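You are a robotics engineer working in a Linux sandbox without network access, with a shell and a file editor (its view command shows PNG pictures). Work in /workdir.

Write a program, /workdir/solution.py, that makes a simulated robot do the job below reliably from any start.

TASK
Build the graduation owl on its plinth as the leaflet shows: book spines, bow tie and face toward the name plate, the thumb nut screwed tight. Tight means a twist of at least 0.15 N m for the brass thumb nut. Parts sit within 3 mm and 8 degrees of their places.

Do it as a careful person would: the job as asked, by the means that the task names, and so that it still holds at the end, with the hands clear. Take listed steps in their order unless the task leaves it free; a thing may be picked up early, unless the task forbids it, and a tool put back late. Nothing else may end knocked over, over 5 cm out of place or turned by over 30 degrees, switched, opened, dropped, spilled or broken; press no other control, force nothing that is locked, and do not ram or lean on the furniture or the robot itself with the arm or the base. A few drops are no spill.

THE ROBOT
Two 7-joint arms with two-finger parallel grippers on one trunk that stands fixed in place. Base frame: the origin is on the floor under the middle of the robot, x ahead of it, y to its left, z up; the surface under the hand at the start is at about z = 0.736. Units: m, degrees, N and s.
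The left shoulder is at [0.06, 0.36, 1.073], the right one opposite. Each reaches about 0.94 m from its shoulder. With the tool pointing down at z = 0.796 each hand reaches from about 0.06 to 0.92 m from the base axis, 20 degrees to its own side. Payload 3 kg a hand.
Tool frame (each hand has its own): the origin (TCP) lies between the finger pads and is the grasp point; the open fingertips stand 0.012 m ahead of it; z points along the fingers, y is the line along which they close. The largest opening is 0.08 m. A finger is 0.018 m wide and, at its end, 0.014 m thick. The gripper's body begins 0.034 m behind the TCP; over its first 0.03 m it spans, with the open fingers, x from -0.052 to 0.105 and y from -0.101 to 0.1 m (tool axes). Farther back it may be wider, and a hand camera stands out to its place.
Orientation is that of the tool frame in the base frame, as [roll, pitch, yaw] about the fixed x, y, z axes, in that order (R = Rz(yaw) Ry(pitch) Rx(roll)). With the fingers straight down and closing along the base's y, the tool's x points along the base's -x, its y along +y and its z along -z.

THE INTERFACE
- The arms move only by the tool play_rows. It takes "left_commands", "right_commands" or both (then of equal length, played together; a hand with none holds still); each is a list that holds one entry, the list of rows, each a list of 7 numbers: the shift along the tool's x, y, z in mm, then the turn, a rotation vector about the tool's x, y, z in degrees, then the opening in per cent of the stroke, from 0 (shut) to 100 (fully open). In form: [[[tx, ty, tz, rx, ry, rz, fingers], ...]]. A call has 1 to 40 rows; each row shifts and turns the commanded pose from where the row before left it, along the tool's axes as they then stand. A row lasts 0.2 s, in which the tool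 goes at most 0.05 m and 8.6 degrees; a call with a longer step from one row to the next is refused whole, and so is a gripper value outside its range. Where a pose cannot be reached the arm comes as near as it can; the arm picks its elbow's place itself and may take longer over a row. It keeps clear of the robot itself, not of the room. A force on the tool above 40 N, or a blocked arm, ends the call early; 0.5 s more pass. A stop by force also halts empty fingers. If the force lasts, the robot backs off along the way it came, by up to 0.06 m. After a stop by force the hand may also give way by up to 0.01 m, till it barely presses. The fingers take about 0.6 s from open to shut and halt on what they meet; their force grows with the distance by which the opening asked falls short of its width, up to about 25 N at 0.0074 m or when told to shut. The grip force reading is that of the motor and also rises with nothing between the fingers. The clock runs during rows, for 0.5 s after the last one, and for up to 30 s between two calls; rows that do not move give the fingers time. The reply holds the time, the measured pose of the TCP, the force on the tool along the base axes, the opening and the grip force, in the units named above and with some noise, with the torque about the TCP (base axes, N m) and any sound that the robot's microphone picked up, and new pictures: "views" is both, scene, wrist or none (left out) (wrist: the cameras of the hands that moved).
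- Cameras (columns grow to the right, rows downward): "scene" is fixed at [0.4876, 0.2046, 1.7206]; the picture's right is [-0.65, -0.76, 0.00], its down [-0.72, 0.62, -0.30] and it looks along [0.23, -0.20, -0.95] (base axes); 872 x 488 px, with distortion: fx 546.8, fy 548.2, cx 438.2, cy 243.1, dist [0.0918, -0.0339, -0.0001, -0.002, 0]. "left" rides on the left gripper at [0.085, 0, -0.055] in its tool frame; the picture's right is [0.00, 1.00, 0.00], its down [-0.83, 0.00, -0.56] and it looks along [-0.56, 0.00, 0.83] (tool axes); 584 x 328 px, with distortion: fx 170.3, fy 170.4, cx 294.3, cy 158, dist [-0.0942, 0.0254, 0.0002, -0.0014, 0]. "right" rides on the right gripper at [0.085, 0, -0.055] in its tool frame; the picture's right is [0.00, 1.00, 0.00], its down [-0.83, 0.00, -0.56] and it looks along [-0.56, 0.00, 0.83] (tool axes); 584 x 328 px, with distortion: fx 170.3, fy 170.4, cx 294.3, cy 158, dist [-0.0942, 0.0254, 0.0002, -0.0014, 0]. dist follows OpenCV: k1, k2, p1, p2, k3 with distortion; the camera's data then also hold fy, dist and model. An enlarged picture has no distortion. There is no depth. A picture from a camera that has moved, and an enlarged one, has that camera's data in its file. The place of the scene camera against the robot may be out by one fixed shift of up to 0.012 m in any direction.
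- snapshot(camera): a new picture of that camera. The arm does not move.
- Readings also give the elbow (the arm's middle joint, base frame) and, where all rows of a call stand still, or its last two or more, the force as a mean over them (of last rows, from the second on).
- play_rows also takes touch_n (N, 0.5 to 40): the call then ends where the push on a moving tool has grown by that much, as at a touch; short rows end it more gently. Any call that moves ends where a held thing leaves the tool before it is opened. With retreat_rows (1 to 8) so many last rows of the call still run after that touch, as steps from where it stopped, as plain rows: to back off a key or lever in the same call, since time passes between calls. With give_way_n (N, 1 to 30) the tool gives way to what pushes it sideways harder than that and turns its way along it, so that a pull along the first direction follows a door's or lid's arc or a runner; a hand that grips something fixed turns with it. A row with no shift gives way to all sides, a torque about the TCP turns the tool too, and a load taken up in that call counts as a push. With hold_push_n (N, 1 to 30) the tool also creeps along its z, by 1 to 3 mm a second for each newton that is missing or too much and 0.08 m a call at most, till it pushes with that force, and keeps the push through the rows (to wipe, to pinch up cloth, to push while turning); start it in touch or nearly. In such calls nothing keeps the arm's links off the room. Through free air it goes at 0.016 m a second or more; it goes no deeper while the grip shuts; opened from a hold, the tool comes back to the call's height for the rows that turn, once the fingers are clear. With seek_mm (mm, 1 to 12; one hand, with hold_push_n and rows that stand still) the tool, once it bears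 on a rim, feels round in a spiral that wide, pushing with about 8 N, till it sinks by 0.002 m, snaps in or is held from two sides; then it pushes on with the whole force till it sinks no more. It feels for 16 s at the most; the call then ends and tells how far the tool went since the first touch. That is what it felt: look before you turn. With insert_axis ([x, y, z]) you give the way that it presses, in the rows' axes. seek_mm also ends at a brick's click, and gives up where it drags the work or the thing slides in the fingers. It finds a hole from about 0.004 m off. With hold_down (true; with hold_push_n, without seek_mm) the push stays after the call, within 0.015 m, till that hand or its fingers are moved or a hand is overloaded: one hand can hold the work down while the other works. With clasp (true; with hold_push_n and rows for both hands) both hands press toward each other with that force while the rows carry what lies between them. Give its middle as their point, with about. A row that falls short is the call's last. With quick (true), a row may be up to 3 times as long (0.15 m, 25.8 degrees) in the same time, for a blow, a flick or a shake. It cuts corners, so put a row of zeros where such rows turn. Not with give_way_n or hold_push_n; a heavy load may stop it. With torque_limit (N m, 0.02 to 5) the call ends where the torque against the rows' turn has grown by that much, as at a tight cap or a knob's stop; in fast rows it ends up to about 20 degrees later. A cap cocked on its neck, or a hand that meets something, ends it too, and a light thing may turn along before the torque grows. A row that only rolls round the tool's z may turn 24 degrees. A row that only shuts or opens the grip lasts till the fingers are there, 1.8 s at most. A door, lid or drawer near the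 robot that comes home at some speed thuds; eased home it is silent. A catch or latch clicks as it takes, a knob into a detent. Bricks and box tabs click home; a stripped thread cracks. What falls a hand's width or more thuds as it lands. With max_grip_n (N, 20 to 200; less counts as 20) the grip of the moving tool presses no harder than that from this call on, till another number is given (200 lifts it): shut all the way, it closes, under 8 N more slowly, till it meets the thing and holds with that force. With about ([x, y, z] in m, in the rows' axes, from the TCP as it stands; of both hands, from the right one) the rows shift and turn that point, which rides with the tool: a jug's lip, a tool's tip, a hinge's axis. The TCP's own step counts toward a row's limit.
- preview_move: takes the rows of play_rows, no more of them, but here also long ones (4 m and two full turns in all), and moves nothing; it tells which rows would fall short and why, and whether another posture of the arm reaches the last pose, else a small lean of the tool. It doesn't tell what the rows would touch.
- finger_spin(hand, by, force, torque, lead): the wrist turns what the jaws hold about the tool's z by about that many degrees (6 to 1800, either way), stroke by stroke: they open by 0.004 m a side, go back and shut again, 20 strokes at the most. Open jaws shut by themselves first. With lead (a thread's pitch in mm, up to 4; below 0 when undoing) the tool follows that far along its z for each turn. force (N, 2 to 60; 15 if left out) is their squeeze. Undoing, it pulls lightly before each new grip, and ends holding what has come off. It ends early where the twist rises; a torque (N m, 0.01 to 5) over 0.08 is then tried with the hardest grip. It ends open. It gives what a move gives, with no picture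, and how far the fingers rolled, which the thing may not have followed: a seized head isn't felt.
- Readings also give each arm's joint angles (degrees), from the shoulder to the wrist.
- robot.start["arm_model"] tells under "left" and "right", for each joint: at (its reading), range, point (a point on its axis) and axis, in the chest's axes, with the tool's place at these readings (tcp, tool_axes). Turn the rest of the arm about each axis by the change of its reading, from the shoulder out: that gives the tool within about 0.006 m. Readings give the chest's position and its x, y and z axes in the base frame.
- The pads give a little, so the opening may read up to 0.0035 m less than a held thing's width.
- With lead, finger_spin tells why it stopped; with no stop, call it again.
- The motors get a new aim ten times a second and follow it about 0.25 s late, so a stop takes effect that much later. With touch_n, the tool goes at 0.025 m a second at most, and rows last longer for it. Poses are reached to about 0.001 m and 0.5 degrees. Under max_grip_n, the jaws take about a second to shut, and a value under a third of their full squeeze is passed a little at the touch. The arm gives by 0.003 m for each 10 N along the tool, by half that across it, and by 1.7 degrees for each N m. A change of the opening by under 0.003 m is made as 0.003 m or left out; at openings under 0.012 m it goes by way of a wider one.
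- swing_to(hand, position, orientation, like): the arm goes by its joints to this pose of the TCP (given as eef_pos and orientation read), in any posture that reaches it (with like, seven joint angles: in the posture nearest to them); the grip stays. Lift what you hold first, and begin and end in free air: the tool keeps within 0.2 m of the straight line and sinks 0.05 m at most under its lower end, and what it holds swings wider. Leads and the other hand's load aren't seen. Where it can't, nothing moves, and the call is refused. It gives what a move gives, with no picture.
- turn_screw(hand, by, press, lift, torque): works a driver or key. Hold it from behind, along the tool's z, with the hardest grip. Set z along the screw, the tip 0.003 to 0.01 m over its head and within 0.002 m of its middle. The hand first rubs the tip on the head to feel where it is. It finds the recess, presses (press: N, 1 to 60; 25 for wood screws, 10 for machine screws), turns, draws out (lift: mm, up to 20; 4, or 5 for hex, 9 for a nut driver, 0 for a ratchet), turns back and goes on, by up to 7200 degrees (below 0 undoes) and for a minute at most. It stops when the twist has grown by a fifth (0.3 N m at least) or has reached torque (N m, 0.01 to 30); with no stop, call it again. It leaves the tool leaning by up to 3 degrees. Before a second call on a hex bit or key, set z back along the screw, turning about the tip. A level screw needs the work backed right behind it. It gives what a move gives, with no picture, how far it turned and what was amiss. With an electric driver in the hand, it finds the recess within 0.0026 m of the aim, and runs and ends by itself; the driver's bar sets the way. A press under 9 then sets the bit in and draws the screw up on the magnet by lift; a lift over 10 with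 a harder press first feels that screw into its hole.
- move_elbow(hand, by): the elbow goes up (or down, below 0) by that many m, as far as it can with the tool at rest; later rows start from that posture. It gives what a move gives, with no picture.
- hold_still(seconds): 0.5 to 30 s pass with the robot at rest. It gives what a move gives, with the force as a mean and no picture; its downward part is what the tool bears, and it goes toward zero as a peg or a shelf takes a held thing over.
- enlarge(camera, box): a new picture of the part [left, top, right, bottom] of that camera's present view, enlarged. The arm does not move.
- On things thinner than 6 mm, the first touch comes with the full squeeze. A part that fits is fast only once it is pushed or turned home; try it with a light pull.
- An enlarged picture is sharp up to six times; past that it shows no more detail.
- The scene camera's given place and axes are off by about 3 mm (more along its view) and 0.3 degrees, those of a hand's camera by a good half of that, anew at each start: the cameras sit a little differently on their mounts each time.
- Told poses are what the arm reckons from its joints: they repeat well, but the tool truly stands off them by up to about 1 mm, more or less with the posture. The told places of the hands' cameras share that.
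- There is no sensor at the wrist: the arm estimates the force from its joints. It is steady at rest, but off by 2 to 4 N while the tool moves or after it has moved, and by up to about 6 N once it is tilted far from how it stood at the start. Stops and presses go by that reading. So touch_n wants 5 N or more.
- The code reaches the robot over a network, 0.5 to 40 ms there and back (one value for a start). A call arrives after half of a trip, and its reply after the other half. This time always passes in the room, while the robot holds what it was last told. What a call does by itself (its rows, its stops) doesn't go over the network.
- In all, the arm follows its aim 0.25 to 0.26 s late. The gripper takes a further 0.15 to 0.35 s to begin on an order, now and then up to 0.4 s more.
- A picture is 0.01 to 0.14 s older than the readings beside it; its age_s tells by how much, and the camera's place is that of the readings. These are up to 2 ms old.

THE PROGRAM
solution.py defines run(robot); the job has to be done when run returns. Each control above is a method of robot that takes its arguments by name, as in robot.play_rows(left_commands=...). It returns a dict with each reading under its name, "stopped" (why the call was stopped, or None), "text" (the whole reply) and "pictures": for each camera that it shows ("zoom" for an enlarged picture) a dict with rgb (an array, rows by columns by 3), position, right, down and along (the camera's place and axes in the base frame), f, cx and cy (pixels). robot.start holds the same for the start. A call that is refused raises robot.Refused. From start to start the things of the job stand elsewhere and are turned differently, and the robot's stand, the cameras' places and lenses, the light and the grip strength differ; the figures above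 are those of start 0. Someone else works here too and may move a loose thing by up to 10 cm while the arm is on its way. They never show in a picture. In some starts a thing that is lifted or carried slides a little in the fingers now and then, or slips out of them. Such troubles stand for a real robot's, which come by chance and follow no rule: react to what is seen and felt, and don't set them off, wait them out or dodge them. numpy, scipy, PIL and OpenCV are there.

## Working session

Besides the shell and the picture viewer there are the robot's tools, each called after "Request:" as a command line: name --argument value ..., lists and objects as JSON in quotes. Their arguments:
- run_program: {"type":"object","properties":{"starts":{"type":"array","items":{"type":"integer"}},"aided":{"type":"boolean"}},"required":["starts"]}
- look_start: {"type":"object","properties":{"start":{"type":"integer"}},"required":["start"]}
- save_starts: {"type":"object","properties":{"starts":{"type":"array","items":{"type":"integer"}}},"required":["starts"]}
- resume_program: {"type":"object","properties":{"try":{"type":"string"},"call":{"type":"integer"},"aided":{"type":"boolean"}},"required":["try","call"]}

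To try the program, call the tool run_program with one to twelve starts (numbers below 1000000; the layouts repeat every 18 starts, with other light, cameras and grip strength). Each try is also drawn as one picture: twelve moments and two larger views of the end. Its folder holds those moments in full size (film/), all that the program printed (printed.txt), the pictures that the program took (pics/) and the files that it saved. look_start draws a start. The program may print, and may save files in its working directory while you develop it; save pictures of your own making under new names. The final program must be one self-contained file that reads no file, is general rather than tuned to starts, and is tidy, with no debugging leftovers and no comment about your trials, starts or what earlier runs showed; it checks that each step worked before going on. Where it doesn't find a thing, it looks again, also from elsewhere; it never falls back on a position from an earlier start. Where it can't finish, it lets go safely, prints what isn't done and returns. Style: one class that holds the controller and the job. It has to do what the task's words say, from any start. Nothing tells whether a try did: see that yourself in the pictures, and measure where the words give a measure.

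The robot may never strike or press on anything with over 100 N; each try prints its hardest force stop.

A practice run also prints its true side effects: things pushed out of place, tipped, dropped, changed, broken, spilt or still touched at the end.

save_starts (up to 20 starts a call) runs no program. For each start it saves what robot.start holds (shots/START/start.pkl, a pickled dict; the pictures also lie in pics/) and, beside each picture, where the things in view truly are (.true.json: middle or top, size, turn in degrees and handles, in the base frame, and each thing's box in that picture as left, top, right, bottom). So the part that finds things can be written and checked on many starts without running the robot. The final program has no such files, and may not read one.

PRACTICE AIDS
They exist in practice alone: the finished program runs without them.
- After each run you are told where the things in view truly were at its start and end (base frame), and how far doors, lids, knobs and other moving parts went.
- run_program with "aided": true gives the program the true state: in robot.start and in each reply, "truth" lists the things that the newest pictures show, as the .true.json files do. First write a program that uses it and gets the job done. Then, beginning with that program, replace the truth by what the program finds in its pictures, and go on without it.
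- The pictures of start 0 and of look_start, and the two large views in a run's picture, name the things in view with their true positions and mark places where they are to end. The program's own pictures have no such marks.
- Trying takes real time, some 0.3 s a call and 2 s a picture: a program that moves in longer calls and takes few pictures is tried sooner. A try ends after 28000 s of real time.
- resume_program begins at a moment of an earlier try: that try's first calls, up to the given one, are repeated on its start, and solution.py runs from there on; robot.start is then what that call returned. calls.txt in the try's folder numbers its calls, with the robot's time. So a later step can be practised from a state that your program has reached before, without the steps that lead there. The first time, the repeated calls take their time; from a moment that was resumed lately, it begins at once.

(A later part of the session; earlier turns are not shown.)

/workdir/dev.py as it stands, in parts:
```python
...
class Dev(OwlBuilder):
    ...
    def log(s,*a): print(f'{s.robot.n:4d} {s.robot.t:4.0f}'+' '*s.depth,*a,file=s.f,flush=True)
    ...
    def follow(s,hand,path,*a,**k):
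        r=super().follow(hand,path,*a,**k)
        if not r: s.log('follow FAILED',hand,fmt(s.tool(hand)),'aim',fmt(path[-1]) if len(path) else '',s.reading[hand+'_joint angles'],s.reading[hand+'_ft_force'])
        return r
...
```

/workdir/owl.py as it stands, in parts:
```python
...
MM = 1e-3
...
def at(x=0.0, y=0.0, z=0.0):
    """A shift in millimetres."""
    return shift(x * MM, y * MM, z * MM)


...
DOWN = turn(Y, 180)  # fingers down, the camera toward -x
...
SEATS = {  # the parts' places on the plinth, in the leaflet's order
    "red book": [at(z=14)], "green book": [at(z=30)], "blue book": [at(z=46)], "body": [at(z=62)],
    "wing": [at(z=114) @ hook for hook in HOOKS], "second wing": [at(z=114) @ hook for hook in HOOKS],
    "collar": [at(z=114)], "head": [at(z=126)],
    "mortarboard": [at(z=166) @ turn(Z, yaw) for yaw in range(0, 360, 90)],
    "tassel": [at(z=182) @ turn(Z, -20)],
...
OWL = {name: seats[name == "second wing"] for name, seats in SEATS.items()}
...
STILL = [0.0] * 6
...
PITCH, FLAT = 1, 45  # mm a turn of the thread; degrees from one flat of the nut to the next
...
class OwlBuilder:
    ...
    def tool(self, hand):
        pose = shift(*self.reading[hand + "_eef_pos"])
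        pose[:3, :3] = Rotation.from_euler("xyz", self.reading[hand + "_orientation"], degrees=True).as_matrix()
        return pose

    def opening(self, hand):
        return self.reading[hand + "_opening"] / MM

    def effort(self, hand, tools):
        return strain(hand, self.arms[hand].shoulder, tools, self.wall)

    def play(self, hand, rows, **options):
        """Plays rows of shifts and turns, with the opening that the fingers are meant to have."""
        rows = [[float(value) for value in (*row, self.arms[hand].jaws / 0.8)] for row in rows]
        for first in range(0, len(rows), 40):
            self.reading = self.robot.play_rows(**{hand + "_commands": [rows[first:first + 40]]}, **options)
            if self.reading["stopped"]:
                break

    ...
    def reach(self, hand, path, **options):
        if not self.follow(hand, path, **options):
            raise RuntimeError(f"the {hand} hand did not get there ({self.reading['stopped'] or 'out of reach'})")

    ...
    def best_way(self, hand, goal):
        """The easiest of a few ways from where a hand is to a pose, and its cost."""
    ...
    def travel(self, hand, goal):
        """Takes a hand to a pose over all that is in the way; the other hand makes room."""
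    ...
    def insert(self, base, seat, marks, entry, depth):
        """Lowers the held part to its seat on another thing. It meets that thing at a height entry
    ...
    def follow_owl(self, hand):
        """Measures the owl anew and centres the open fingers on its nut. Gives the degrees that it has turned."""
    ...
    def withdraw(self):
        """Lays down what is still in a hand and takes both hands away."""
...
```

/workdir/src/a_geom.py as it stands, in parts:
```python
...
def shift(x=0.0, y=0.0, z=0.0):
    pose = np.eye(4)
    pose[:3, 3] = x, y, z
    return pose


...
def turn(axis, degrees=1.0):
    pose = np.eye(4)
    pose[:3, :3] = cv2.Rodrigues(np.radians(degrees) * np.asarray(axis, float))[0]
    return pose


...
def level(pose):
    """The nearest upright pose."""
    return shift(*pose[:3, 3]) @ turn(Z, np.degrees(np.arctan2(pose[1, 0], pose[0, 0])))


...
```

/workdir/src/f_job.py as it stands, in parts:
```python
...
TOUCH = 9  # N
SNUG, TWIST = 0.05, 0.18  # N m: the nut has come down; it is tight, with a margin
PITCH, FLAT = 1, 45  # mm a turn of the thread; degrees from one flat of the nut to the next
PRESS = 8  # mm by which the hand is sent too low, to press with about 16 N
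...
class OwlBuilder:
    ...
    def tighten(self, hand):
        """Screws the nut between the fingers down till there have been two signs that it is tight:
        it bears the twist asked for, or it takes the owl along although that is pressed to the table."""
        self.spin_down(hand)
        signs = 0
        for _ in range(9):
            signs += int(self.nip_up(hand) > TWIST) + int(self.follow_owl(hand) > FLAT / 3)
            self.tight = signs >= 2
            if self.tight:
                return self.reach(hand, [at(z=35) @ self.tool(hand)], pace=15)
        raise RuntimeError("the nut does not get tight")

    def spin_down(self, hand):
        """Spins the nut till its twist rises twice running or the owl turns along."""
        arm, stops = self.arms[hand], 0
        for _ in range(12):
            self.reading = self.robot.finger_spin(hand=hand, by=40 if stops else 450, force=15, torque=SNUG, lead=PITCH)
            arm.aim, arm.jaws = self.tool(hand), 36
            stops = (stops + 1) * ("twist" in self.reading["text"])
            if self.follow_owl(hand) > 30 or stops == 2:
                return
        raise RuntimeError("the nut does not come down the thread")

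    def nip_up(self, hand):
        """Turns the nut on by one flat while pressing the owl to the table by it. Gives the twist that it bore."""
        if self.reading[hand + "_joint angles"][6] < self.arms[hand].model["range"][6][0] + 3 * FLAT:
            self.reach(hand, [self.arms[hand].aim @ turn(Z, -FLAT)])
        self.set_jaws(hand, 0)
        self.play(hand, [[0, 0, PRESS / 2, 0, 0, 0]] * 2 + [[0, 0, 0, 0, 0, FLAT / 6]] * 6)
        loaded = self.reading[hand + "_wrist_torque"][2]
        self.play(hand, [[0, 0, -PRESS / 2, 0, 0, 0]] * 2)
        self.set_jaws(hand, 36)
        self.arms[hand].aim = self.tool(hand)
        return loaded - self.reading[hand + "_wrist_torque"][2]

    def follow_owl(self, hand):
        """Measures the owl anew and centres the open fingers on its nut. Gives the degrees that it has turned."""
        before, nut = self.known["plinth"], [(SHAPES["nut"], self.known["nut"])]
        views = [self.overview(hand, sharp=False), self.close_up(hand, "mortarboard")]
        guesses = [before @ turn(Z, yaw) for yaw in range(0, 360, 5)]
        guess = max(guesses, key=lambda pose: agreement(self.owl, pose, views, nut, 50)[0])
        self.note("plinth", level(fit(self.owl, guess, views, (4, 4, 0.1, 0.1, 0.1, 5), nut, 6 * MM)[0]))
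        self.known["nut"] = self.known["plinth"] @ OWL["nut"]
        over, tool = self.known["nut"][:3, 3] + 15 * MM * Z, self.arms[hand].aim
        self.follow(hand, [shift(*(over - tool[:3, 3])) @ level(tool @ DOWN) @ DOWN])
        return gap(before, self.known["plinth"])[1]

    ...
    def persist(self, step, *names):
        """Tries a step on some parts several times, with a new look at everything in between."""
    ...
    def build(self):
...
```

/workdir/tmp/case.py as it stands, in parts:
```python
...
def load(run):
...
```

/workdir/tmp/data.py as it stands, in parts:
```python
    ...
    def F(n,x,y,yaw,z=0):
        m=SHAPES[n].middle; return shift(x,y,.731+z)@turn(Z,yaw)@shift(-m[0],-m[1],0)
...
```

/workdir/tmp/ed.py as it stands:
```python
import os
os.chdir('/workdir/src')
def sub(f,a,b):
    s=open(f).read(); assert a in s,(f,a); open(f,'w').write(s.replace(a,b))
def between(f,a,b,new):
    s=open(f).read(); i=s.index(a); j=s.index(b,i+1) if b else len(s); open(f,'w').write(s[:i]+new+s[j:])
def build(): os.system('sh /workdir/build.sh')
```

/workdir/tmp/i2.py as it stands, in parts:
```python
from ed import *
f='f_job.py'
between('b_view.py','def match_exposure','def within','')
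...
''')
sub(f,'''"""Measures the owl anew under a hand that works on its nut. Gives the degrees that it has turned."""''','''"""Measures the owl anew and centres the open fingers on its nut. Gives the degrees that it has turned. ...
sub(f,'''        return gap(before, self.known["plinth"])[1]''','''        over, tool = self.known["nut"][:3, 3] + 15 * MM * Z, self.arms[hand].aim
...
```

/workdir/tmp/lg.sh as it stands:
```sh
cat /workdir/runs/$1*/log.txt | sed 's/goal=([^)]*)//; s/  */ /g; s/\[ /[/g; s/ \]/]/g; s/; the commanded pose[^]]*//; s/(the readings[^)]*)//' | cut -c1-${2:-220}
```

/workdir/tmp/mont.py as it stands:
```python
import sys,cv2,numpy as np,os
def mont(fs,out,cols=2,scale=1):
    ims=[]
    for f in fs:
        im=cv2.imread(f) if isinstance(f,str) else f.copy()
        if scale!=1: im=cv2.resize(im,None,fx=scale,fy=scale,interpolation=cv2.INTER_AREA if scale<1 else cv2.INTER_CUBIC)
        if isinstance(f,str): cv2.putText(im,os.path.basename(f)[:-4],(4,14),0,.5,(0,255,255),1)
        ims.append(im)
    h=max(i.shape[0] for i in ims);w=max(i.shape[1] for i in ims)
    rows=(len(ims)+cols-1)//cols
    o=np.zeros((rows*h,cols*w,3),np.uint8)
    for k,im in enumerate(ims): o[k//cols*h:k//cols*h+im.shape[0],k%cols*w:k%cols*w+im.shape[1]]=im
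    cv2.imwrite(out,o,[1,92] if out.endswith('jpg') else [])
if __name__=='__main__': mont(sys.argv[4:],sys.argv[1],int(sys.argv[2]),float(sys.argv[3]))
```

```bash
cd /workdir; sh tmp/lg.sh 028_start5 200 | sed 's/^ [0-9]* [0-9]* //; s/follow_owl left//; s/ ([0-9.,]* y.*//' | paste - - 
```

```text
 -> 8.18 4s col-1 hea-1 mor-1 tas-20 nut80 h97 err[-0.1 -0.1 -0.2 y-1 T0]	follow FAILED left
15 7 1 (np.float64(15.0), 23.9, 0.05) (np.float64(13.3), 24.7, 0.31, [-2.9, -0.3, 10.4]) tw 0.41	 -> 0.01 5s col-1 hea-1 mor-1 tas-21 nut44 h97 err[1.2 0.4 -0.2 y-1 T0]
follow FAILED left	15 7 1 (np.float64(15.4), 24.5, 0.18) (np.float64(12.8), 23.0, 0.32, [-2.3, 0.5, 8.0]) tw 0.33
 -> 3.96 4s col-1 hea-1 mor-1 tas-21 nut29 h97 err[0.7 0.2 -0.2 y-1 T0]	follow FAILED left
15 7 1 (np.float64(15.5), 23.2, 0.11) (np.float64(12.5), 23.2, 0.44, [-1.8, 1.3, 6.9]) tw 0.38	 -> 4.32 20s col0 hea-1 mor-1 tas-20 nut30 h97 err[6.1 -7.8 -9.2 y-0 T2]
follow FAILED left	15 7 1 (np.float64(15.2), 22.9, 0.11) (np.float64(12.8), 23.0, 0.33, [-1.7, 1.3, 5.5]) tw 0.21
 -> 2.11 5s col0 hea0 mor-1 tas-20 nut30 h97 err[0.3 -0.6 -0.2 y-0 T0]	follow FAILED left
15 7 1 (np.float64(14.6), 23.4, 0.01) (np.float64(12.6), 23.8, 0.3, [0.2, -0.6, 7.0]) tw 0.31	 -> 7.20 12s col0 hea-1 mor-1 tas-20 nut28 h97 err[2.1 -0.6 -0.2 y-0 T0]
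follow FAILED left	15 7 1 (np.float64(14.3), 23.0, 0.19) (np.float64(12.5), 23.6, 0.04, [-4.9, 1.1, 9.4]) tw 0.02
 -> 4.12 4s col0 hea-1 mor-1 tas-20 nut24 h97 err[0.6 -0.5 -0.1 y-1 T0]	follow FAILED left
15 7 1 (np.float64(15.4), 22.9, 0.2) (np.float64(12.4), 23.8, 0.18, [-4.8, 1.9, 7.0]) tw 0.12	 -> 0.30 5s col-1 hea-1 mor-1 tas-21 nut17 h97 err[0.8 -0.6 -0.1 y-1 T0]
follow FAILED left	15 7 1 (np.float64(14.6), 23.6, 0.1) (np.float64(12.2), 23.9, 0.04, [-4.5, 0.9, 7.4]) tw 0.04
 -> 1.45 5s col0 hea-1 mor-1 tas-20 nut17 h97 err[1.3 -0.4 -0.1 y-0 T0]	follow FAILED left
15 7 -1 (np.float64(15.2), 23.6, 0.06) (np.float64(12.1), 22.9, -0.24, [0.0, 1.9, 5.1]) tw -0.35	 -> 5.96 18s col0 hea0 mor0 tas-20 nut18 h96 err[-4.4 3.3 -9.1 y-0 T0]
follow FAILED left	15 7 -1 (np.float64(15.0), 23.2, 0.07) (np.float64(12.7), 23.2, -0.22, [-0.7, 2.6, 4.5]) tw -0.27
 -> 4.74 13s col0 hea-1 mor-1 tas-20 nut18 h96 err[-4.0 4.1 -9.0 y-2 T1]	follow FAILED left
15 7 -1 (np.float64(15.0), 23.0, 0.04) (np.float64(12.4), 23.0, -0.01, [-1.8, 5.8, 3.4]) tw 0.07	 -> 17.70 13s col0 hea0 mor-1 tas-20 nut33 h96 err[-4.8 3.4 -1.0 y-9 T1]
follow FAILED left	15 7 -1 (np.float64(14.7), 24.5, 0.01) (np.float64(12.2), 22.9, 0.05, [-1.5, 4.9, 9.4]) tw 0.07
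 -> 24.76 5s col0 hea-1 mor-1 tas-20 nut44 h97 err[-1.9 -4.6 -0.0 y-1 T0]	follow FAILED left
15 5 1 (np.float64(15.4), 24.5, 0.0) (np.float64(12.8), 22.9, 0.19, [-2.4, 1.8, 6.3]) tw 0.00	 -> 11.54 4s col0 hea0 mor0 tas-20 nut38 h97 err[1.0 -0.1 -0.0 y-0 T0]
follow FAILED left	15 5 1 (np.float64(14.4), 24.1, -0.01) (np.float64(12.8), 22.9, 0.27, [-3.3, 0.6, 4.6]) tw 0.26
 -> 11.56 4s col-1 hea-1 mor-1 tas-20 nut37 h97 err[0.6 -0.3 -0.0 y-1 T0]	follow FAILED left
15 5 1 (np.float64(15.2), 23.9, 0.13) (np.float64(12.6), 22.9, 0.3, [-0.4, 0.0, 6.1]) tw 0.21	 -> 10.00 4s col-1 hea-1 mor-1 tas-20 nut35 h97 err[0.5 -1.1 -0.0 y-1 T0]
follow FAILED left	15 5 1 (np.float64(14.8), 23.9, -0.02) (np.float64(12.3), 23.0, 0.2, [-3.4, 1.4, 4.7]) tw 0.28
 -> 7.54 4s col0 hea0 mor0 tas-20 nut33 h97 err[1.0 -1.3 0.0 y-0 T0]	follow FAILED left
15 5 1 (np.float64(15.0), 23.8, 0.14) (np.float64(12.6), 23.0, 0.4, [-2.0, 1.8, 5.3]) tw 0.35	 -> 7.55 5s col0 hea-1 mor-1 tas-20 nut33 h97 err[1.2 -1.4 0.0 y-1 T0]
follow FAILED left	15 5 1 (np.float64(14.5), 23.8, 0.11) (np.float64(12.6), 23.0, 0.32, [-1.1, 0.0, 3.6]) tw 0.28
 -> 7.78 4s col0 hea-1 mor-1 tas-20 nut32 h97 err[0.4 -0.9 0.0 y-1 T0]	RECOVER
END real 584 built 10	
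```

```bash
cd /workdir/runs/028_start5 && ls pics/*zoom.png | sed -n '3p;4p;10p;11p' | xargs python ../../tmp/mont.py ../../tmp/o.jpg 2 1; cd /workdir/tmp; python - <<'EOF'
from case import *
D=pickle.load(open('/workdir/runs/026_start5/cases.pkl','rb'))
T=D['cases'][-1]['truth'];print(T['nut'],T['plinth'])
EOF
```

```text
[{'name': 'brass thumb nut', 'centre': [0.789, 0.166, 0.931], 'size': [0.025, 0.025, 0.015], 'yaw': -30.0, 'tilt': 0, 'foot_top_z': [0.923, 0.938]}] [{'name': 'owl plinth', 'centre': [0.789, 0.166, 0.834], 'size': [0.11, 0.085, 0.197], 'yaw': 63.0, 'tilt': 0, 'foot_top_z': [0.736, 0.933]}]
```

View /workdir/tmp/o.jpg

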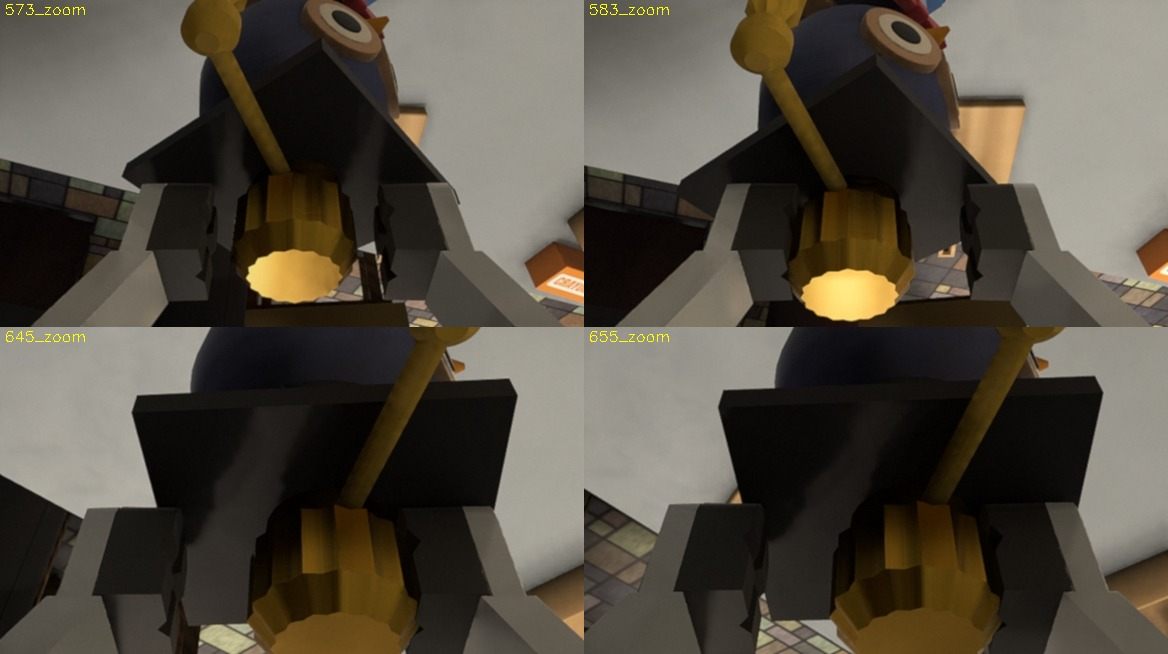

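```bash
cat > /workdir/solution.py <<'EOF'
import sys; sys.path.insert(0,'/workdir')
import dev,glob
from dev import *
def nip(s,hand,L,sign=1):
    arm = s.arms[hand];Z0=lambda:float(round((s.tool(hand)[2,3]-s.known['tassel'][2,3])*1e3,1));M=lambda:s.reading[hand + "_wrist_torque"][2];F=lambda:s.reading[hand + "_ft_force"][2]
    starts = [s.known["tassel"] @ at(z=14) @ turn(Z, yaw + sign*FLAT / 2) @ DOWN @ turn(Y,lean) for yaw in (0, 180) for lean in (L,-L)]
    start = min(starts, key=lambda tool: sum(s.best_way(hand, tool @ turn(-tool[2,:3], by))[0]+s.effort(hand, tool @ turn(-tool[2,:3], by)) for by in (0, sign*FLAT)))
    row=lambda mm,deg:np.r_[-start[2,:3]*mm,-start[2,:3]*deg]
    s.travel(hand, at(z=25) @ start);s.reach(hand, [at(z=6) @ start]);s.follow(hand, [start],pace=4)
    s.play(hand,[row(4,0)]*2);arm.jaws=0
    s.play(hand, [STILL]*3 + [row(0, sign*FLAT / 6)] * 6)
    b=(Z0(),round(s.opening(hand),1),M(),F());arm.jaws=36
    s.play(hand,[STILL]*4);s.log(L,sign,round(start[2,0],1),b,'tw %.2f'%(b[2]-M()))
    s.play(hand, [row(0,-4*sign),STILL,row(-16,0)])
    arm.aim=s.tool(hand)
def job(d):
    h='left';arm=d.arms[h];arm.aim=d.tool(h);arm.jaws=36;d.known['nut']=d.known['plinth']@OWL['nut']
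    d.follow_owl(h)
    for k in range(8): nip(d,h,20);d.follow_owl(h)
    for k in range(4): nip(d,h,20,-1);d.follow_owl(h)
    for k in range(7): nip(d,h,20);d.follow_owl(h)
    d.withdraw()
def run(robot): dev.run(robot,job,sorted(glob.glob('/workdir/runs/026_start5/state4*.pkl'))[-1])
EOF
```

```text
(no output)
```

Request:
resume_program --try "026_start5" --call 499 --aided true

```text
start 5: the program ran to its end; ended at 1312 s after 195 calls; force stops 0; side effects: none; picture: runs/029_start5/film.png
truly, at the start (base frame, m): owl plinth middle [0.829, 0.19, 0.834], turned 121.0 degrees; red wooden book middle [0.621, 0.284, 0.744], turned 83.0 degrees; green wooden book middle [0.886, 0.49, 0.744], turned 16.0 degrees; blue wooden book middle [0.743, 0.407, 0.744], turned 140.0 degrees; owl body middle [0.618, 0.509, 0.762], turned -3.0 degrees; owl wing middle [0.561, -0.127, 0.759], turned 67.0 degrees; owl wing middle [0.618, 0.339, 0.759], turned 51.0 degrees; bow tie collar middle [0.744, -0.093, 0.742], turned 45.0 degrees; owl head middle [0.859, 0.024, 0.756], turned -175.0 degrees; mortarboard middle [0.595, 0.173, 0.744], turned -135.0 degrees; gold tassel middle [0.667, 0.054, 0.772], turned -69.0 degrees; brass thumb nut middle [0.682, -0.076, 0.743], turned 174.0 degrees; wing stand middle [0.634, 0.042, 0.765], turned -69.0 degrees; crayon box middle [0.6, -0.199, 0.749], turned -91.0 degrees; raisin box middle [0.603, -0.294, 0.749], turned -88.0 degrees
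truly, at the end (base frame, m): owl plinth middle [0.797, 0.169, 0.834], turned 54.0 degrees; red wooden book middle [0.797, 0.169, 0.758], turned 54.0 degrees; green wooden book middle [0.797, 0.169, 0.774], turned 54.0 degrees; blue wooden book middle [0.797, 0.169, 0.79], turned 55.0 degrees; owl body middle [0.798, 0.169, 0.824], turned 54.0 degrees; owl wing middle [0.783, 0.149, 0.829], turned -126.0 degrees; owl wing middle [0.812, 0.189, 0.829], turned 54.0 degrees; bow tie collar middle [0.804, 0.165, 0.856], turned 54.0 degrees; owl head middle [0.8, 0.167, 0.882], turned 54.0 degrees; mortarboard middle [0.797, 0.169, 0.909], turned -126.0 degrees; gold tassel middle [0.815, 0.18, 0.907], turned 34.0 degrees; brass thumb nut middle [0.797, 0.169, 0.931], turned -82.0 degrees; sticker box middle [0.607, -0.389, 0.749], turned -85.0 degrees; raisin box middle [0.603, -0.294, 0.749], turned -88.0 degrees; crayon box middle [0.6, -0.199, 0.749], turned -91.0 degrees
```

```bash
cd /workdir; sh tmp/lg.sh 029_start5 200 | grep -v move_elbow| sed 's/^ [0-9]* [0-9]* //; s/follow_owl left//; s/ ([0-9.,]* y.*//' | paste - - 
```

```text
 -> 8.18 4s col-1 hea-1 mor-1 tas-20 nut80 h97 err[-0.1 -0.1 -0.2 y-1 T0]	20 1 0.3 (14.3, 23.9, 0.18, 12.9) tw 0.10
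 -> 0.31 5s col-1 hea-1 mor-1 tas-20 nut35 h97 err[0.7 0.4 -0.2 y-1 T0]	20 1 0.3 (14.0, 23.9, 0.1, 13.4) tw 0.09
 -> 0.42 5s col-1 hea-1 mor-1 tas-21 nut-10 h97 err[0.4 0.2 -0.2 y-1 T0]	20 1 0.3 (13.8, 23.9, 0.26, 12.4) tw 0.13
 -> 0.33 5s col-1 hea-1 mor-1 tas-21 nut-55 h97 err[0.7 0.2 -0.2 y-1 T0]	20 1 0.3 (13.8, 23.9, 0.33, 11.6) tw 0.19
 -> 0.04 5s col-1 hea-1 mor-1 tas-21 nut-99 h97 err[1.0 -0.4 -0.2 y-1 T0]	20 1 0.3 (14.0, 24.5, 0.32, 13.5) tw 0.32
 -> 0.46 5s col0 hea-1 mor-1 tas-20 nut-136 h97 err[0.6 0.1 -0.2 y-1 T0]	20 1 0.3 (13.8, 24.5, 0.28, 13.2) tw 0.31
 -> 2.61 5s col-1 hea-1 mor-1 tas-21 nut-137 h97 err[0.6 0.5 -0.2 y-1 T0]	20 1 0.3 (13.7, 24.3, 0.32, 11.8) tw 0.38
 -> 4.76 5s col-1 hea-1 mor-1 tas-20 nut-136 h97 err[0.5 -0.3 -0.2 y-1 T0]	20 1 0.3 (13.8, 24.5, 0.41, 11.1) tw 0.31
 -> 1.03 5s col-1 hea-1 mor-1 tas-21 nut-137 h97 err[1.1 0.6 -0.1 y-1 T0]	20 -1 0.3 (13.9, 23.0, -0.09, 13.9) tw -0.12
 -> 0.38 5s col-1 hea-1 mor-1 tas-20 nut-110 h97 err[0.4 0.7 -0.1 y-1 T0]	20 -1 0.3 (14.0, 22.9, 0.08, 13.1) tw -0.04
 -> 0.60 5s col-1 hea-1 mor-1 tas-20 nut-66 h97 err[0.6 0.6 -0.1 y-1 T0]	20 -1 0.3 (13.8, 22.9, -0.04, 12.6) tw -0.11
 -> 0.14 4s col0 hea-1 mor-1 tas-20 nut-21 h97 err[0.6 0.7 -0.1 y-1 T0]	20 -1 0.3 (14.0, 22.9, -0.11, 15.9) tw -0.15
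 -> 0.45 5s col0 hea0 mor0 tas-20 nut24 h97 err[-0.1 0.2 -0.1 y-0 T0]	20 1 0.3 (13.7, 22.9, 0.15, 12.9) tw 0.17
 -> 0.15 4s col0 hea-1 mor-1 tas-20 nut-20 h97 err[0.2 0.2 -0.1 y-0 T0]	20 1 0.3 (14.0, 22.9, 0.15, 11.9) tw 0.14
 -> 0.18 4s col0 hea-1 mor-1 tas-20 nut-64 h97 err[1.0 0.1 -0.1 y-0 T0]	20 1 0.3 (13.6, 22.9, 0.19, 12.0) tw 0.21
 -> 0.35 4s col0 hea0 mor0 tas-20 nut-108 h97 err[1.8 -0.5 -0.1 y0 T0]	20 1 0.3 (13.8, 24.5, 0.31, 10.5) tw 0.34
 -> 2.51 4s col0 hea-1 mor-1 tas-20 nut-136 h97 err[1.1 0.2 -0.0 y-0 T0]	20 1 0.3 (13.5, 24.5, 0.36, 12.2) tw 0.36
 -> 0.19 4s col0 hea-1 mor-1 tas-20 nut-136 h97 err[0.3 -0.2 -0.0 y-1 T0]	20 1 0.3 (13.5, 24.5, 0.13, 11.5) tw 0.37
 -> 0.89 4s col-1 hea-1 mor-1 tas-20 nut-137 h97 err[1.5 -0.3 -0.0 y-0 T0]	20 1 0.3 (13.5, 24.5, 0.23, 11.5) tw 0.23
 -> 0.35 4s col0 hea0 mor0 tas-20 nut-136 h97 err[1.8 -0.1 -0.0 y0 T0]	RECOVER
END real 748 built 10	
```

```bash
cd /workdir/tmp && cat > i3.py <<'EOF'
from ed import *
f='f_job.py'
between(f,"    def nip_up(","    def follow_owl(",'''    def nip_up(self, hand):
        """Turns the nut on by one flat while the fingertips, on both sides of the tassel's cord, press the
        owl to the table. They lean, so that their ridges cannot catch under the nut. Gives the twist felt."""
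        arm, middle = self.arms[hand], self.known["tassel"] @ at(z=14)
        strokes = [[middle @ turn(Z, yaw + side * FLAT / 2) @ DOWN @ turn(Y, lean) for side in (1, -1)]
                   for yaw in (0, 180) for lean in (20, -20)]
        start = min(strokes, key=lambda ends: sum(min(self.effort(hand, end), 9) + self.best_way(hand, end)[0]
                                                  for end in ends))[0]
        sink, screw = np.kron(np.eye(2), -start[2, :3])
        self.travel(hand, at(z=25) @ start)
        self.reach(hand, [at(z=6) @ start], touch_n=TOUCH)
        self.follow(hand, [start], pace=4)
        self.play(hand, [PRESS / 2 * sink] * 2)
        arm.jaws = 0
        self.play(hand, [STILL] * 3 + [FLAT / 6 * screw] * 6)
        arm.jaws, loaded = 36, self.reading[hand + "_wrist_torque"][2]
        self.play(hand, [STILL] * 4)
        twist = loaded - self.reading[hand + "_wrist_torque"][2]
        self.play(hand, [-4 * screw, STILL, -2 * PRESS * sink])  # rubs the board back on its play
        arm.aim = self.tool(hand)
        return twist

''')
sub(f,'''"""Measures the owl anew and centres the open fingers on its nut. Gives the degrees that it has turned."""''','''"""Measures the owl anew under a hand that works on its nut. Gives the degrees that it has turned."""''')
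sub(f,'''        over, tool = self.known["nut"][:3, 3] + 15 * MM * Z, self.arms[hand].aim
        self.follow(hand, [shift(*(over - tool[:3, 3])) @ level(tool @ DOWN) @ DOWN])
''','')
sub(f,'''stops == 2:
                return
''','''stops == 2:
                return
            over = self.known["nut"][:3, 3] + 16.5 * MM * Z
            self.follow(hand, [shift(*(over - arm.aim[:3, 3])) @ level(arm.aim @ DOWN) @ DOWN])
''')
sub(f,"two signs","three signs");sub(f,"signs >= 2","signs >= 3");sub(f,"for _ in range(9):\n            signs","for _ in range(12):\n            signs")
sub(f,"0.05, 0.18  #","0.05, 0.22  #")
build()
EOF
python i3.py; cat > /workdir/solution.py <<'EOF'
import sys; sys.path.insert(0,'/workdir')
import dev
from dev import *
def job(d):
    d.persist(d.survey,*SEATS);d.persist(lambda:0)
def run(robot): dev.run(robot,job)
EOF
```

```text
(no output)
```

Request:
run_program --starts '[13,14,16,17]' --aided true

```text
start 13: the program ran to its end; ended at 28 s after 50 calls; force stops 0; side effects: none; picture: runs/030_start13/film.png
truly, at the start (base frame, m): owl plinth middle [0.751, 0.084, 0.834], turned -13.0 degrees; red wooden book middle [0.689, 0.24, 0.743], turned -160.0 degrees; green wooden book middle [0.901, 0.39, 0.743], turned 120.0 degrees; blue wooden book middle [0.622, 0.387, 0.743], turned 32.0 degrees; owl body middle [0.723, 0.338, 0.761], turned 166.0 degrees; owl wing middle [0.861, -0.146, 0.759], turned -51.0 degrees; owl wing middle [0.804, -0.069, 0.759], turned -129.0 degrees; bow tie collar middle [0.623, 0.105, 0.741], turned -75.0 degrees; owl head middle [0.816, 0.202, 0.755], turned 154.0 degrees; mortarboard middle [0.726, -0.147, 0.743], turned 30.0 degrees; gold tassel middle [0.753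, -0.033, 0.771], turned -93.0 degrees; brass thumb nut middle [0.854, 0.067, 0.743], turned 101.0 degrees; crayon box middle [0.602, -0.254, 0.748], turned -94.0 degrees; raisin box middle [0.601, -0.349, 0.748], turned -91.0 degrees; wing stand middle [0.718, -0.03, 0.764], turned -93.0 degrees; folded yellow t-shirt middle [0.871, -0.349, 0.77], turned -90.0 degrees
truly, at the end (base frame, m): owl plinth middle [0.751, 0.084, 0.834], turned -13.0 degrees; red wooden book middle [0.689, 0.24, 0.743], turned -160.0 degrees; green wooden book middle [0.901, 0.39, 0.743], turned 120.0 degrees; blue wooden book middle [0.622, 0.387, 0.743], turned 32.0 degrees; owl body middle [0.723, 0.338, 0.761], turned 166.0 degrees; owl wing middle [0.861, -0.146, 0.759], turned -51.0 degrees; owl wing middle [0.804, -0.069, 0.759], turned -129.0 degrees; bow tie collar middle [0.623, 0.105, 0.741], turned -75.0 degrees; owl head middle [0.816, 0.202, 0.755], turned 154.0 degrees; mortarboard middle [0.726, -0.147, 0.743], turned 30.0 degrees; gold tassel middle [0.753, -0.033, 0.771], turned -93.0 degrees; brass thumb nut middle [0.854, 0.067, 0.743], turned 101.0 degrees; wing stand middle [0.718, -0.03, 0.764], turned -93.0 degrees; crayon box middle [0.602, -0.254, 0.748], turned -94.0 degrees

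start 14: the program ran to its end; ended at 150 s after 132 calls; force stops 0; side effects: none; picture: runs/030_start14/film.png
truly, at the start (base frame, m): owl plinth middle [0.722, 0.257, 0.847], turned 31.0 degrees; red wooden book middle [0.588, 0.158, 0.756], turned 143.0 degrees; green wooden book middle [0.656, 0.395, 0.756], turned 99.0 degrees; blue wooden book middle [0.866, 0.067, 0.756], turned -123.0 degrees; owl body middle [0.878, 0.385, 0.774], turned 76.0 degrees; owl wing middle [0.805, -0.113, 0.772], turned -170.0 degrees; owl wing middle [0.613, 0.304, 0.772], turned -7.0 degrees; bow tie collar middle [0.601, 0.023, 0.754], turned -147.0 degrees; owl head middle [0.775, 0.407, 0.768], turned -38.0 degrees; mortarboard middle [0.635, -0.141, 0.756], turned -107.0 degrees; gold tassel middle [0.766, 0.053, 0.784], turned -79.0 degrees; brass thumb nut middle [0.681, 0.16, 0.756], turned -173.0 degrees; crayon box middle [0.603, -0.272, 0.761], turned -92.0 degrees; wing stand middle [0.731, 0.047, 0.777], turned -79.0 degrees
truly, at the end (base frame, m): owl plinth middle [0.722, 0.257, 0.847], turned 31.0 degrees; red wooden book middle [0.588, 0.158, 0.756], turned 143.0 degrees; green wooden book middle [0.656, 0.395, 0.756], turned 99.0 degrees; blue wooden book middle [0.866, 0.067, 0.756], turned -123.0 degrees; owl body middle [0.878, 0.385, 0.774], turned 76.0 degrees; owl wing middle [0.805, -0.113, 0.772], turned -170.0 degrees; owl wing middle [0.613, 0.304, 0.772], turned -7.0 degrees; bow tie collar middle [0.601, 0.023, 0.754], turned -147.0 degrees; owl head middle [0.775, 0.407, 0.768], turned -38.0 degrees; mortarboard middle [0.635, -0.141, 0.756], turned -107.0 degrees; gold tassel middle [0.766, 0.053, 0.784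], turned -79.0 degrees; brass thumb nut middle [0.681, 0.16, 0.756], turned -173.0 degrees; wing stand middle [0.731, 0.047, 0.777], turned -79.0 degrees; crayon box middle [0.603, -0.272, 0.761], turned -92.0 degrees; folded yellow t-shirt middle [0.875, -0.36, 0.783], turned -88.0 degrees; gift tray middle [0.832, -0.364, 0.763], turned -89.0 degrees

start 16: the program ran to its end; ended at 28 s after 50 calls; force stops 0; side effects: none; picture: runs/030_start16/film.png
truly, at the start (base frame, m): owl plinth middle [0.786, -0.029, 0.845], turned 178.0 degrees; red wooden book middle [0.697, 0.115, 0.754], turned -149.0 degrees; green wooden book middle [0.669, 0.242, 0.754], turned -164.0 degrees; blue wooden book middle [0.821, 0.137, 0.754], turned -79.0 degrees; owl body middle [0.907, 0.248, 0.772], turned -100.0 degrees; owl wing middle [0.89, -0.052, 0.77], turned 3.0 degrees; owl wing middle [0.672, -0.282, 0.77], turned 70.0 degrees; bow tie collar middle [0.603, -0.309, 0.752], turned -171.0 degrees; owl head middle [0.834, -0.185, 0.766], turned 163.0 degrees; mortarboard middle [0.844, -0.305, 0.754], turned -19.0 degrees; gold tassel middle [0.73, -0.175, 0.782], turned -127.0 degrees; brass thumb nut middle [0.664, -0.04, 0.754], turned 41.0 degrees; crayon box middle [0.573, -0.398, 0.759], turned -99.0 degrees; raisin box middle [0.563, -0.493, 0.759], turned -96.0 degrees; sticker box middle [0.553, -0.587, 0.759], turned -93.0 degrees; wing stand middle [0.703, -0.153, 0.775], turned -127.0 degrees
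truly, at the end (base frame, m): owl plinth middle [0.786, -0.029, 0.845], turned 178.0 degrees; red wooden book middle [0.697, 0.115, 0.754], turned -149.0 degrees; green wooden book middle [0.669, 0.242, 0.754], turned -164.0 degrees; blue wooden book middle [0.821, 0.137, 0.754], turned -79.0 degrees; owl body middle [0.907, 0.248, 0.772], turned -100.0 degrees; owl wing middle [0.89, -0.052, 0.77], turned 3.0 degrees; owl wing middle [0.672, -0.282, 0.77], turned 70.0 degrees; bow tie collar middle [0.603, -0.309, 0.752], turned -171.0 degrees; owl head middle [0.834, -0.185, 0.766], turned 163.0 degrees; mortarboard middle [0.844, -0.305, 0.754], turned -19.0 degrees; gold tassel middle [0.73, -0.175, 0.782], turned -127.0 degrees; brass thumb nut middle [0.664, -0.04, 0.754], turned 41.0 degrees; wing stand middle [0.703, -0.153, 0.775], turned -127.0 degrees

start 17: the program ran to its end; ended at 30 s after 50 calls; force stops 0; side effects: none; picture: runs/030_start17/film.png
truly, at the start (base frame, m): owl plinth middle [0.757, 0.045, 0.847], turned 3.0 degrees; red wooden book middle [0.656, 0.177, 0.757], turned 115.0 degrees; green wooden book middle [0.584, 0.395, 0.757], turned 129.0 degrees; blue wooden book middle [0.659, 0.29, 0.757], turned -178.0 degrees; owl body middle [0.752, 0.36, 0.775], turned -58.0 degrees; owl wing middle [0.664, 0.027, 0.755], turned 133.0 degrees; owl wing middle [0.839, -0.031, 0.772], turned 112.0 degrees; bow tie collar middle [0.799, -0.188, 0.755], turned -132.0 degrees; owl head middle [0.79, 0.159, 0.769], turned -97.0 degrees; mortarboard middle [0.616, 0.077, 0.757], turned 167.0 degrees; gold tassel middle [0.694, -0.069, 0.785], turned -92.0 degrees; brass thumb nut middle [0.769, -0.077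, 0.756], turned 99.0 degrees; wing stand middle [0.659, -0.067, 0.778], turned -92.0 degrees; crayon box middle [0.574, -0.288, 0.762], turned -92.0 degrees; raisin box middle [0.576, -0.383, 0.762], turned -89.0 degrees; gift tray middle [0.804, -0.379, 0.764], turned -89.0 degrees
truly, at the end (base frame, m): owl plinth middle [0.757, 0.045, 0.847], turned 3.0 degrees; red wooden book middle [0.656, 0.177, 0.757], turned 115.0 degrees; green wooden book middle [0.584, 0.395, 0.757], turned 129.0 degrees; blue wooden book middle [0.659, 0.29, 0.757], turned -178.0 degrees; owl body middle [0.752, 0.36, 0.775], turned -58.0 degrees; owl wing middle [0.664, 0.027, 0.755], turned 133.0 degrees; owl wing middle [0.839, -0.031, 0.772], turned 112.0 degrees; bow tie collar middle [0.799, -0.188, 0.755], turned -132.0 degrees; owl head middle [0.79, 0.159, 0.769], turned -97.0 degrees; mortarboard middle [0.616, 0.077, 0.757], turned 167.0 degrees; gold tassel middle [0.694, -0.069, 0.785], turned -92.0 degrees; brass thumb nut middle [0.769, -0.077, 0.756], turned 99.0 degrees; wing stand middle [0.659, -0.067, 0.778], turned -92.0 degrees; crayon box middle [0.574, -0.288, 0.762], turned -92.0 degrees
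```

```bash
cd /workdir; for s in 13 14 16 17; do sh tmp/lg.sh 030_start$s 520 | grep -v move_elbow | head -14; done; ls tmp/lay; for r in runs/019_* runs/020_* runs/026_*; do echo -n "$(basename $r):$(ls $r/state* | wc -l) "; done
```

```text
 0 0 SURVEY red book green book blue book body wing second wing collar head mortarboard tassel nut
 6 9 calibrate left [-2.5 -2.1 1.4]
 27 22 calibrate right [-1.8 1.3 1.8]
 50 28 identify 12s z0.7381 wall0.55 doubt [] missing [] #1 q1.36
 50 28 leaf plin[-1.8 -0.4 2.6 y0 T0] stan[-1.0 0.5 3.1 y0 T0] red [-1.8 -0.8 3.1 y0 T0] gree[-4.9 -1.8 3.1 y-0 T0] blue[-1.7 -1.9 3.1 y0 T0] body[-2.3 -0.5 3.1 y0 T0] head[-1.9 -1.0 3.1 y-3 T0] mort[-1.7 0.6 3.1 y0 T0] tass[-1.1 0.8 2.5 y1 T0] nut[-2.0 -0.3 2.5 y1 T0] coll[-1.0 -0.4 3.1 y-0 T0] wing[-1.7 1.0 2.2 y0 T0] seco[-0.9 0.3 2.2 y-0 T0]
 50 28 END real 44 built 0
 0 0 SURVEY red book green book blue book body wing second wing collar head mortarboard tassel nut
 6 9 calibrate left [-1.3 -0.4 -0.2]
 27 22 calibrate right [-0.1 1.9 1.3]
 50 29 identify 10s z0.7524 wall0.55 doubt ['body', 'head', 'second wing'] missing ['leaflet', 'mortarboard'] #1 q1.18
 50 29 plin[-3.3 -0.6 3.9 y0 T0] stan[-3.1 1.9 4.5 y0 T0] red [-3.3 0.3 4.5 y-0 T0] gree[-4.9 -1.5 4.5 y0 T0] blue[-5.2 1.2 4.5 y-0 T0] body[-5.7 -2.3 4.5 y-1 T0] head[-5.3 -1.8 4.5 y-3 T0] tass[-3.5 1.6 2.8 y0 T0] nut[-4.2 0.6 3.9 y-3 T0] coll[-1.9 1.6 4.5 y-1 T0] wing[-3.3 0.2 0.3 y-2 T0] seco[-16.9 0.2 0.6 y-179 T0]
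 55 51 examine body #2 q1.46 (877.7,384.7,747.5 y76.1 t0.4) err[-0.1 -0.2 -0.5 y0 T0]
 61 63 examine head #3 q1.33 (775.6,409.2,747.7 y-37.0 t0.5) err[-1.2 -0.3 -0.3 y1 T0]
 68 80 examine second wing #4 q1.23 (797.7,-112.4,747.8 y-169.7 t0.3) err[-0.6 1.8 -0.8 y0 T0]
 117 106 identify 11s z0.7524 wall0.67 doubt ['mortarboard', 'nut', 'second wing'] missing [] #5 q1.05
 117 106 plin[-2.1 -1.0 3.9 y0 T0] stan[-2.8 1.2 4.5 y0 T0] red [-3.8 0.1 4.5 y-0 T0] gree[-3.8 -1.7 4.5 y1 T0] blue[-5.7 0.5 4.5 y-0 T0] body[-2.7 -0.5 -0.5 y0 T0] head[-3.0 -1.0 -0.3 y1 T0] tass[-3.0 0.8 2.8 y-0 T0] coll[-2.4 1.7 4.5 y-1 T0] wing[-2.7 -0.1 0.3 y-1 T0] leaf mort[-2.7 2.7 1.5 y-0 T0] nut[-2.6 -0.6 3.9 y-7 T0] seco[-17.0 -0.3 3.6 y-178 T0]
 122 130 examine mortarboard #6 q1.60 (633.5,-140.4,748.1 y-17.1 t0.8) err[-1.5 0.5 0.1 y-0 T0]
 126 137 examine nut #7 q1.44 (679.4,160.6,748.3 y5.3 t0.6) err[-1.6 0.5 -0.2 y-2 T0]
 132 150 examine second wing #8 q1.20 (797.5,-112.3,747.8 y-169.7 t0.4) err[-0.8 1.8 -0.9 y0 T0]
 132 150 END real 126 built 0
 0 0 SURVEY red book green book blue book body wing second wing collar head mortarboard tassel nut
 6 8 calibrate left [-0.7 0.2 -0.5]
 27 22 calibrate right [1.1 0.6 0.3]
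 50 28 identify 13s z0.7456 wall0.55 doubt [] missing [] #1 q1.20
 50 28 leaf plin[-1.5 0.1 -0.9 y-0 T0] stan[0.2 -0.5 -0.3 y-0 T0] red [-0.7 -1.0 -0.3 y-0 T0] gree[-0.8 -0.7 -0.3 y-0 T0] blue[-1.0 -0.5 -0.3 y0 T0] body[-1.7 -1.2 -0.3 y1 T0] head[1.3 -0.6 -0.3 y-1 T0] mort[1.5 -1.4 -0.3 y1 T0] tass[-2.7 -0.7 -0.3 y-1 T0] nut[0.7 -0.7 -0.9 y1 T0] coll[0.5 -1.7 -0.3 y0 T0] wing[-0.9 -1.4 -1.2 y1 T0] seco[0.7 -0.7 -1.2 y1 T0]
 50 28 END real 44 built 0
 0 0 SURVEY red book green book blue book body wing second wing collar head mortarboard tassel nut
 6 9 calibrate left [-0.6 0.5 -2.1]
 27 23 calibrate right [-0.1 1.6 -0.4]
 50 30 identify 13s z0.7479 wall0.55 doubt [] missing [] #1 q1.26
 50 30 leaf plin[-1.0 -0.5 -0.6 y0 T0] stan[-0.6 -0.8 -1.1 y1 T0] red [-1.0 -1.2 -1.1 y-0 T0] gree[-0.3 -0.7 -1.1 y1 T0] blue[-0.3 -2.0 -1.1 y-0 T0] body[-0.1 -1.1 -1.1 y-1 T0] head[-0.9 -0.9 -1.1 y-5 T0] mort[-0.3 -1.2 -1.1 y0 T0] tass[-0.8 -0.9 0.6 y1 T0] nut[-0.4 -1.3 -0.7 y-7 T0] coll[0.3 -1.3 -1.1 y-0 T0] wing[-0.9 -0.6 -1.0 y-0 T0] seco[-0.8 -1.4 -0.9 y-1 T67]
 50 30 END real 46 built 0
019_start0.pkl
019_start10.pkl
019_start11.pkl
019_start3.pkl
019_start4.pkl
019_start6.pkl
020_start19.pkl
020_start25.pkl
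020_start27.pkl
020_start30.pkl
020_start33.pkl
019_start0:13 019_start10:8 019_start11:12 019_start3:7 019_start4:8 019_start6:4 020_start19:2 020_start20:1 020_start23:1 020_start25:2 020_start26:1 020_start27:2 020_start30:2 020_start31:1 020_start32:1 020_start33:2 020_start34:1 020_start35:1 026_start1:8 026_start12:7 026_start2:7 026_start5:13 026_start7:10 026_start8:11 
```

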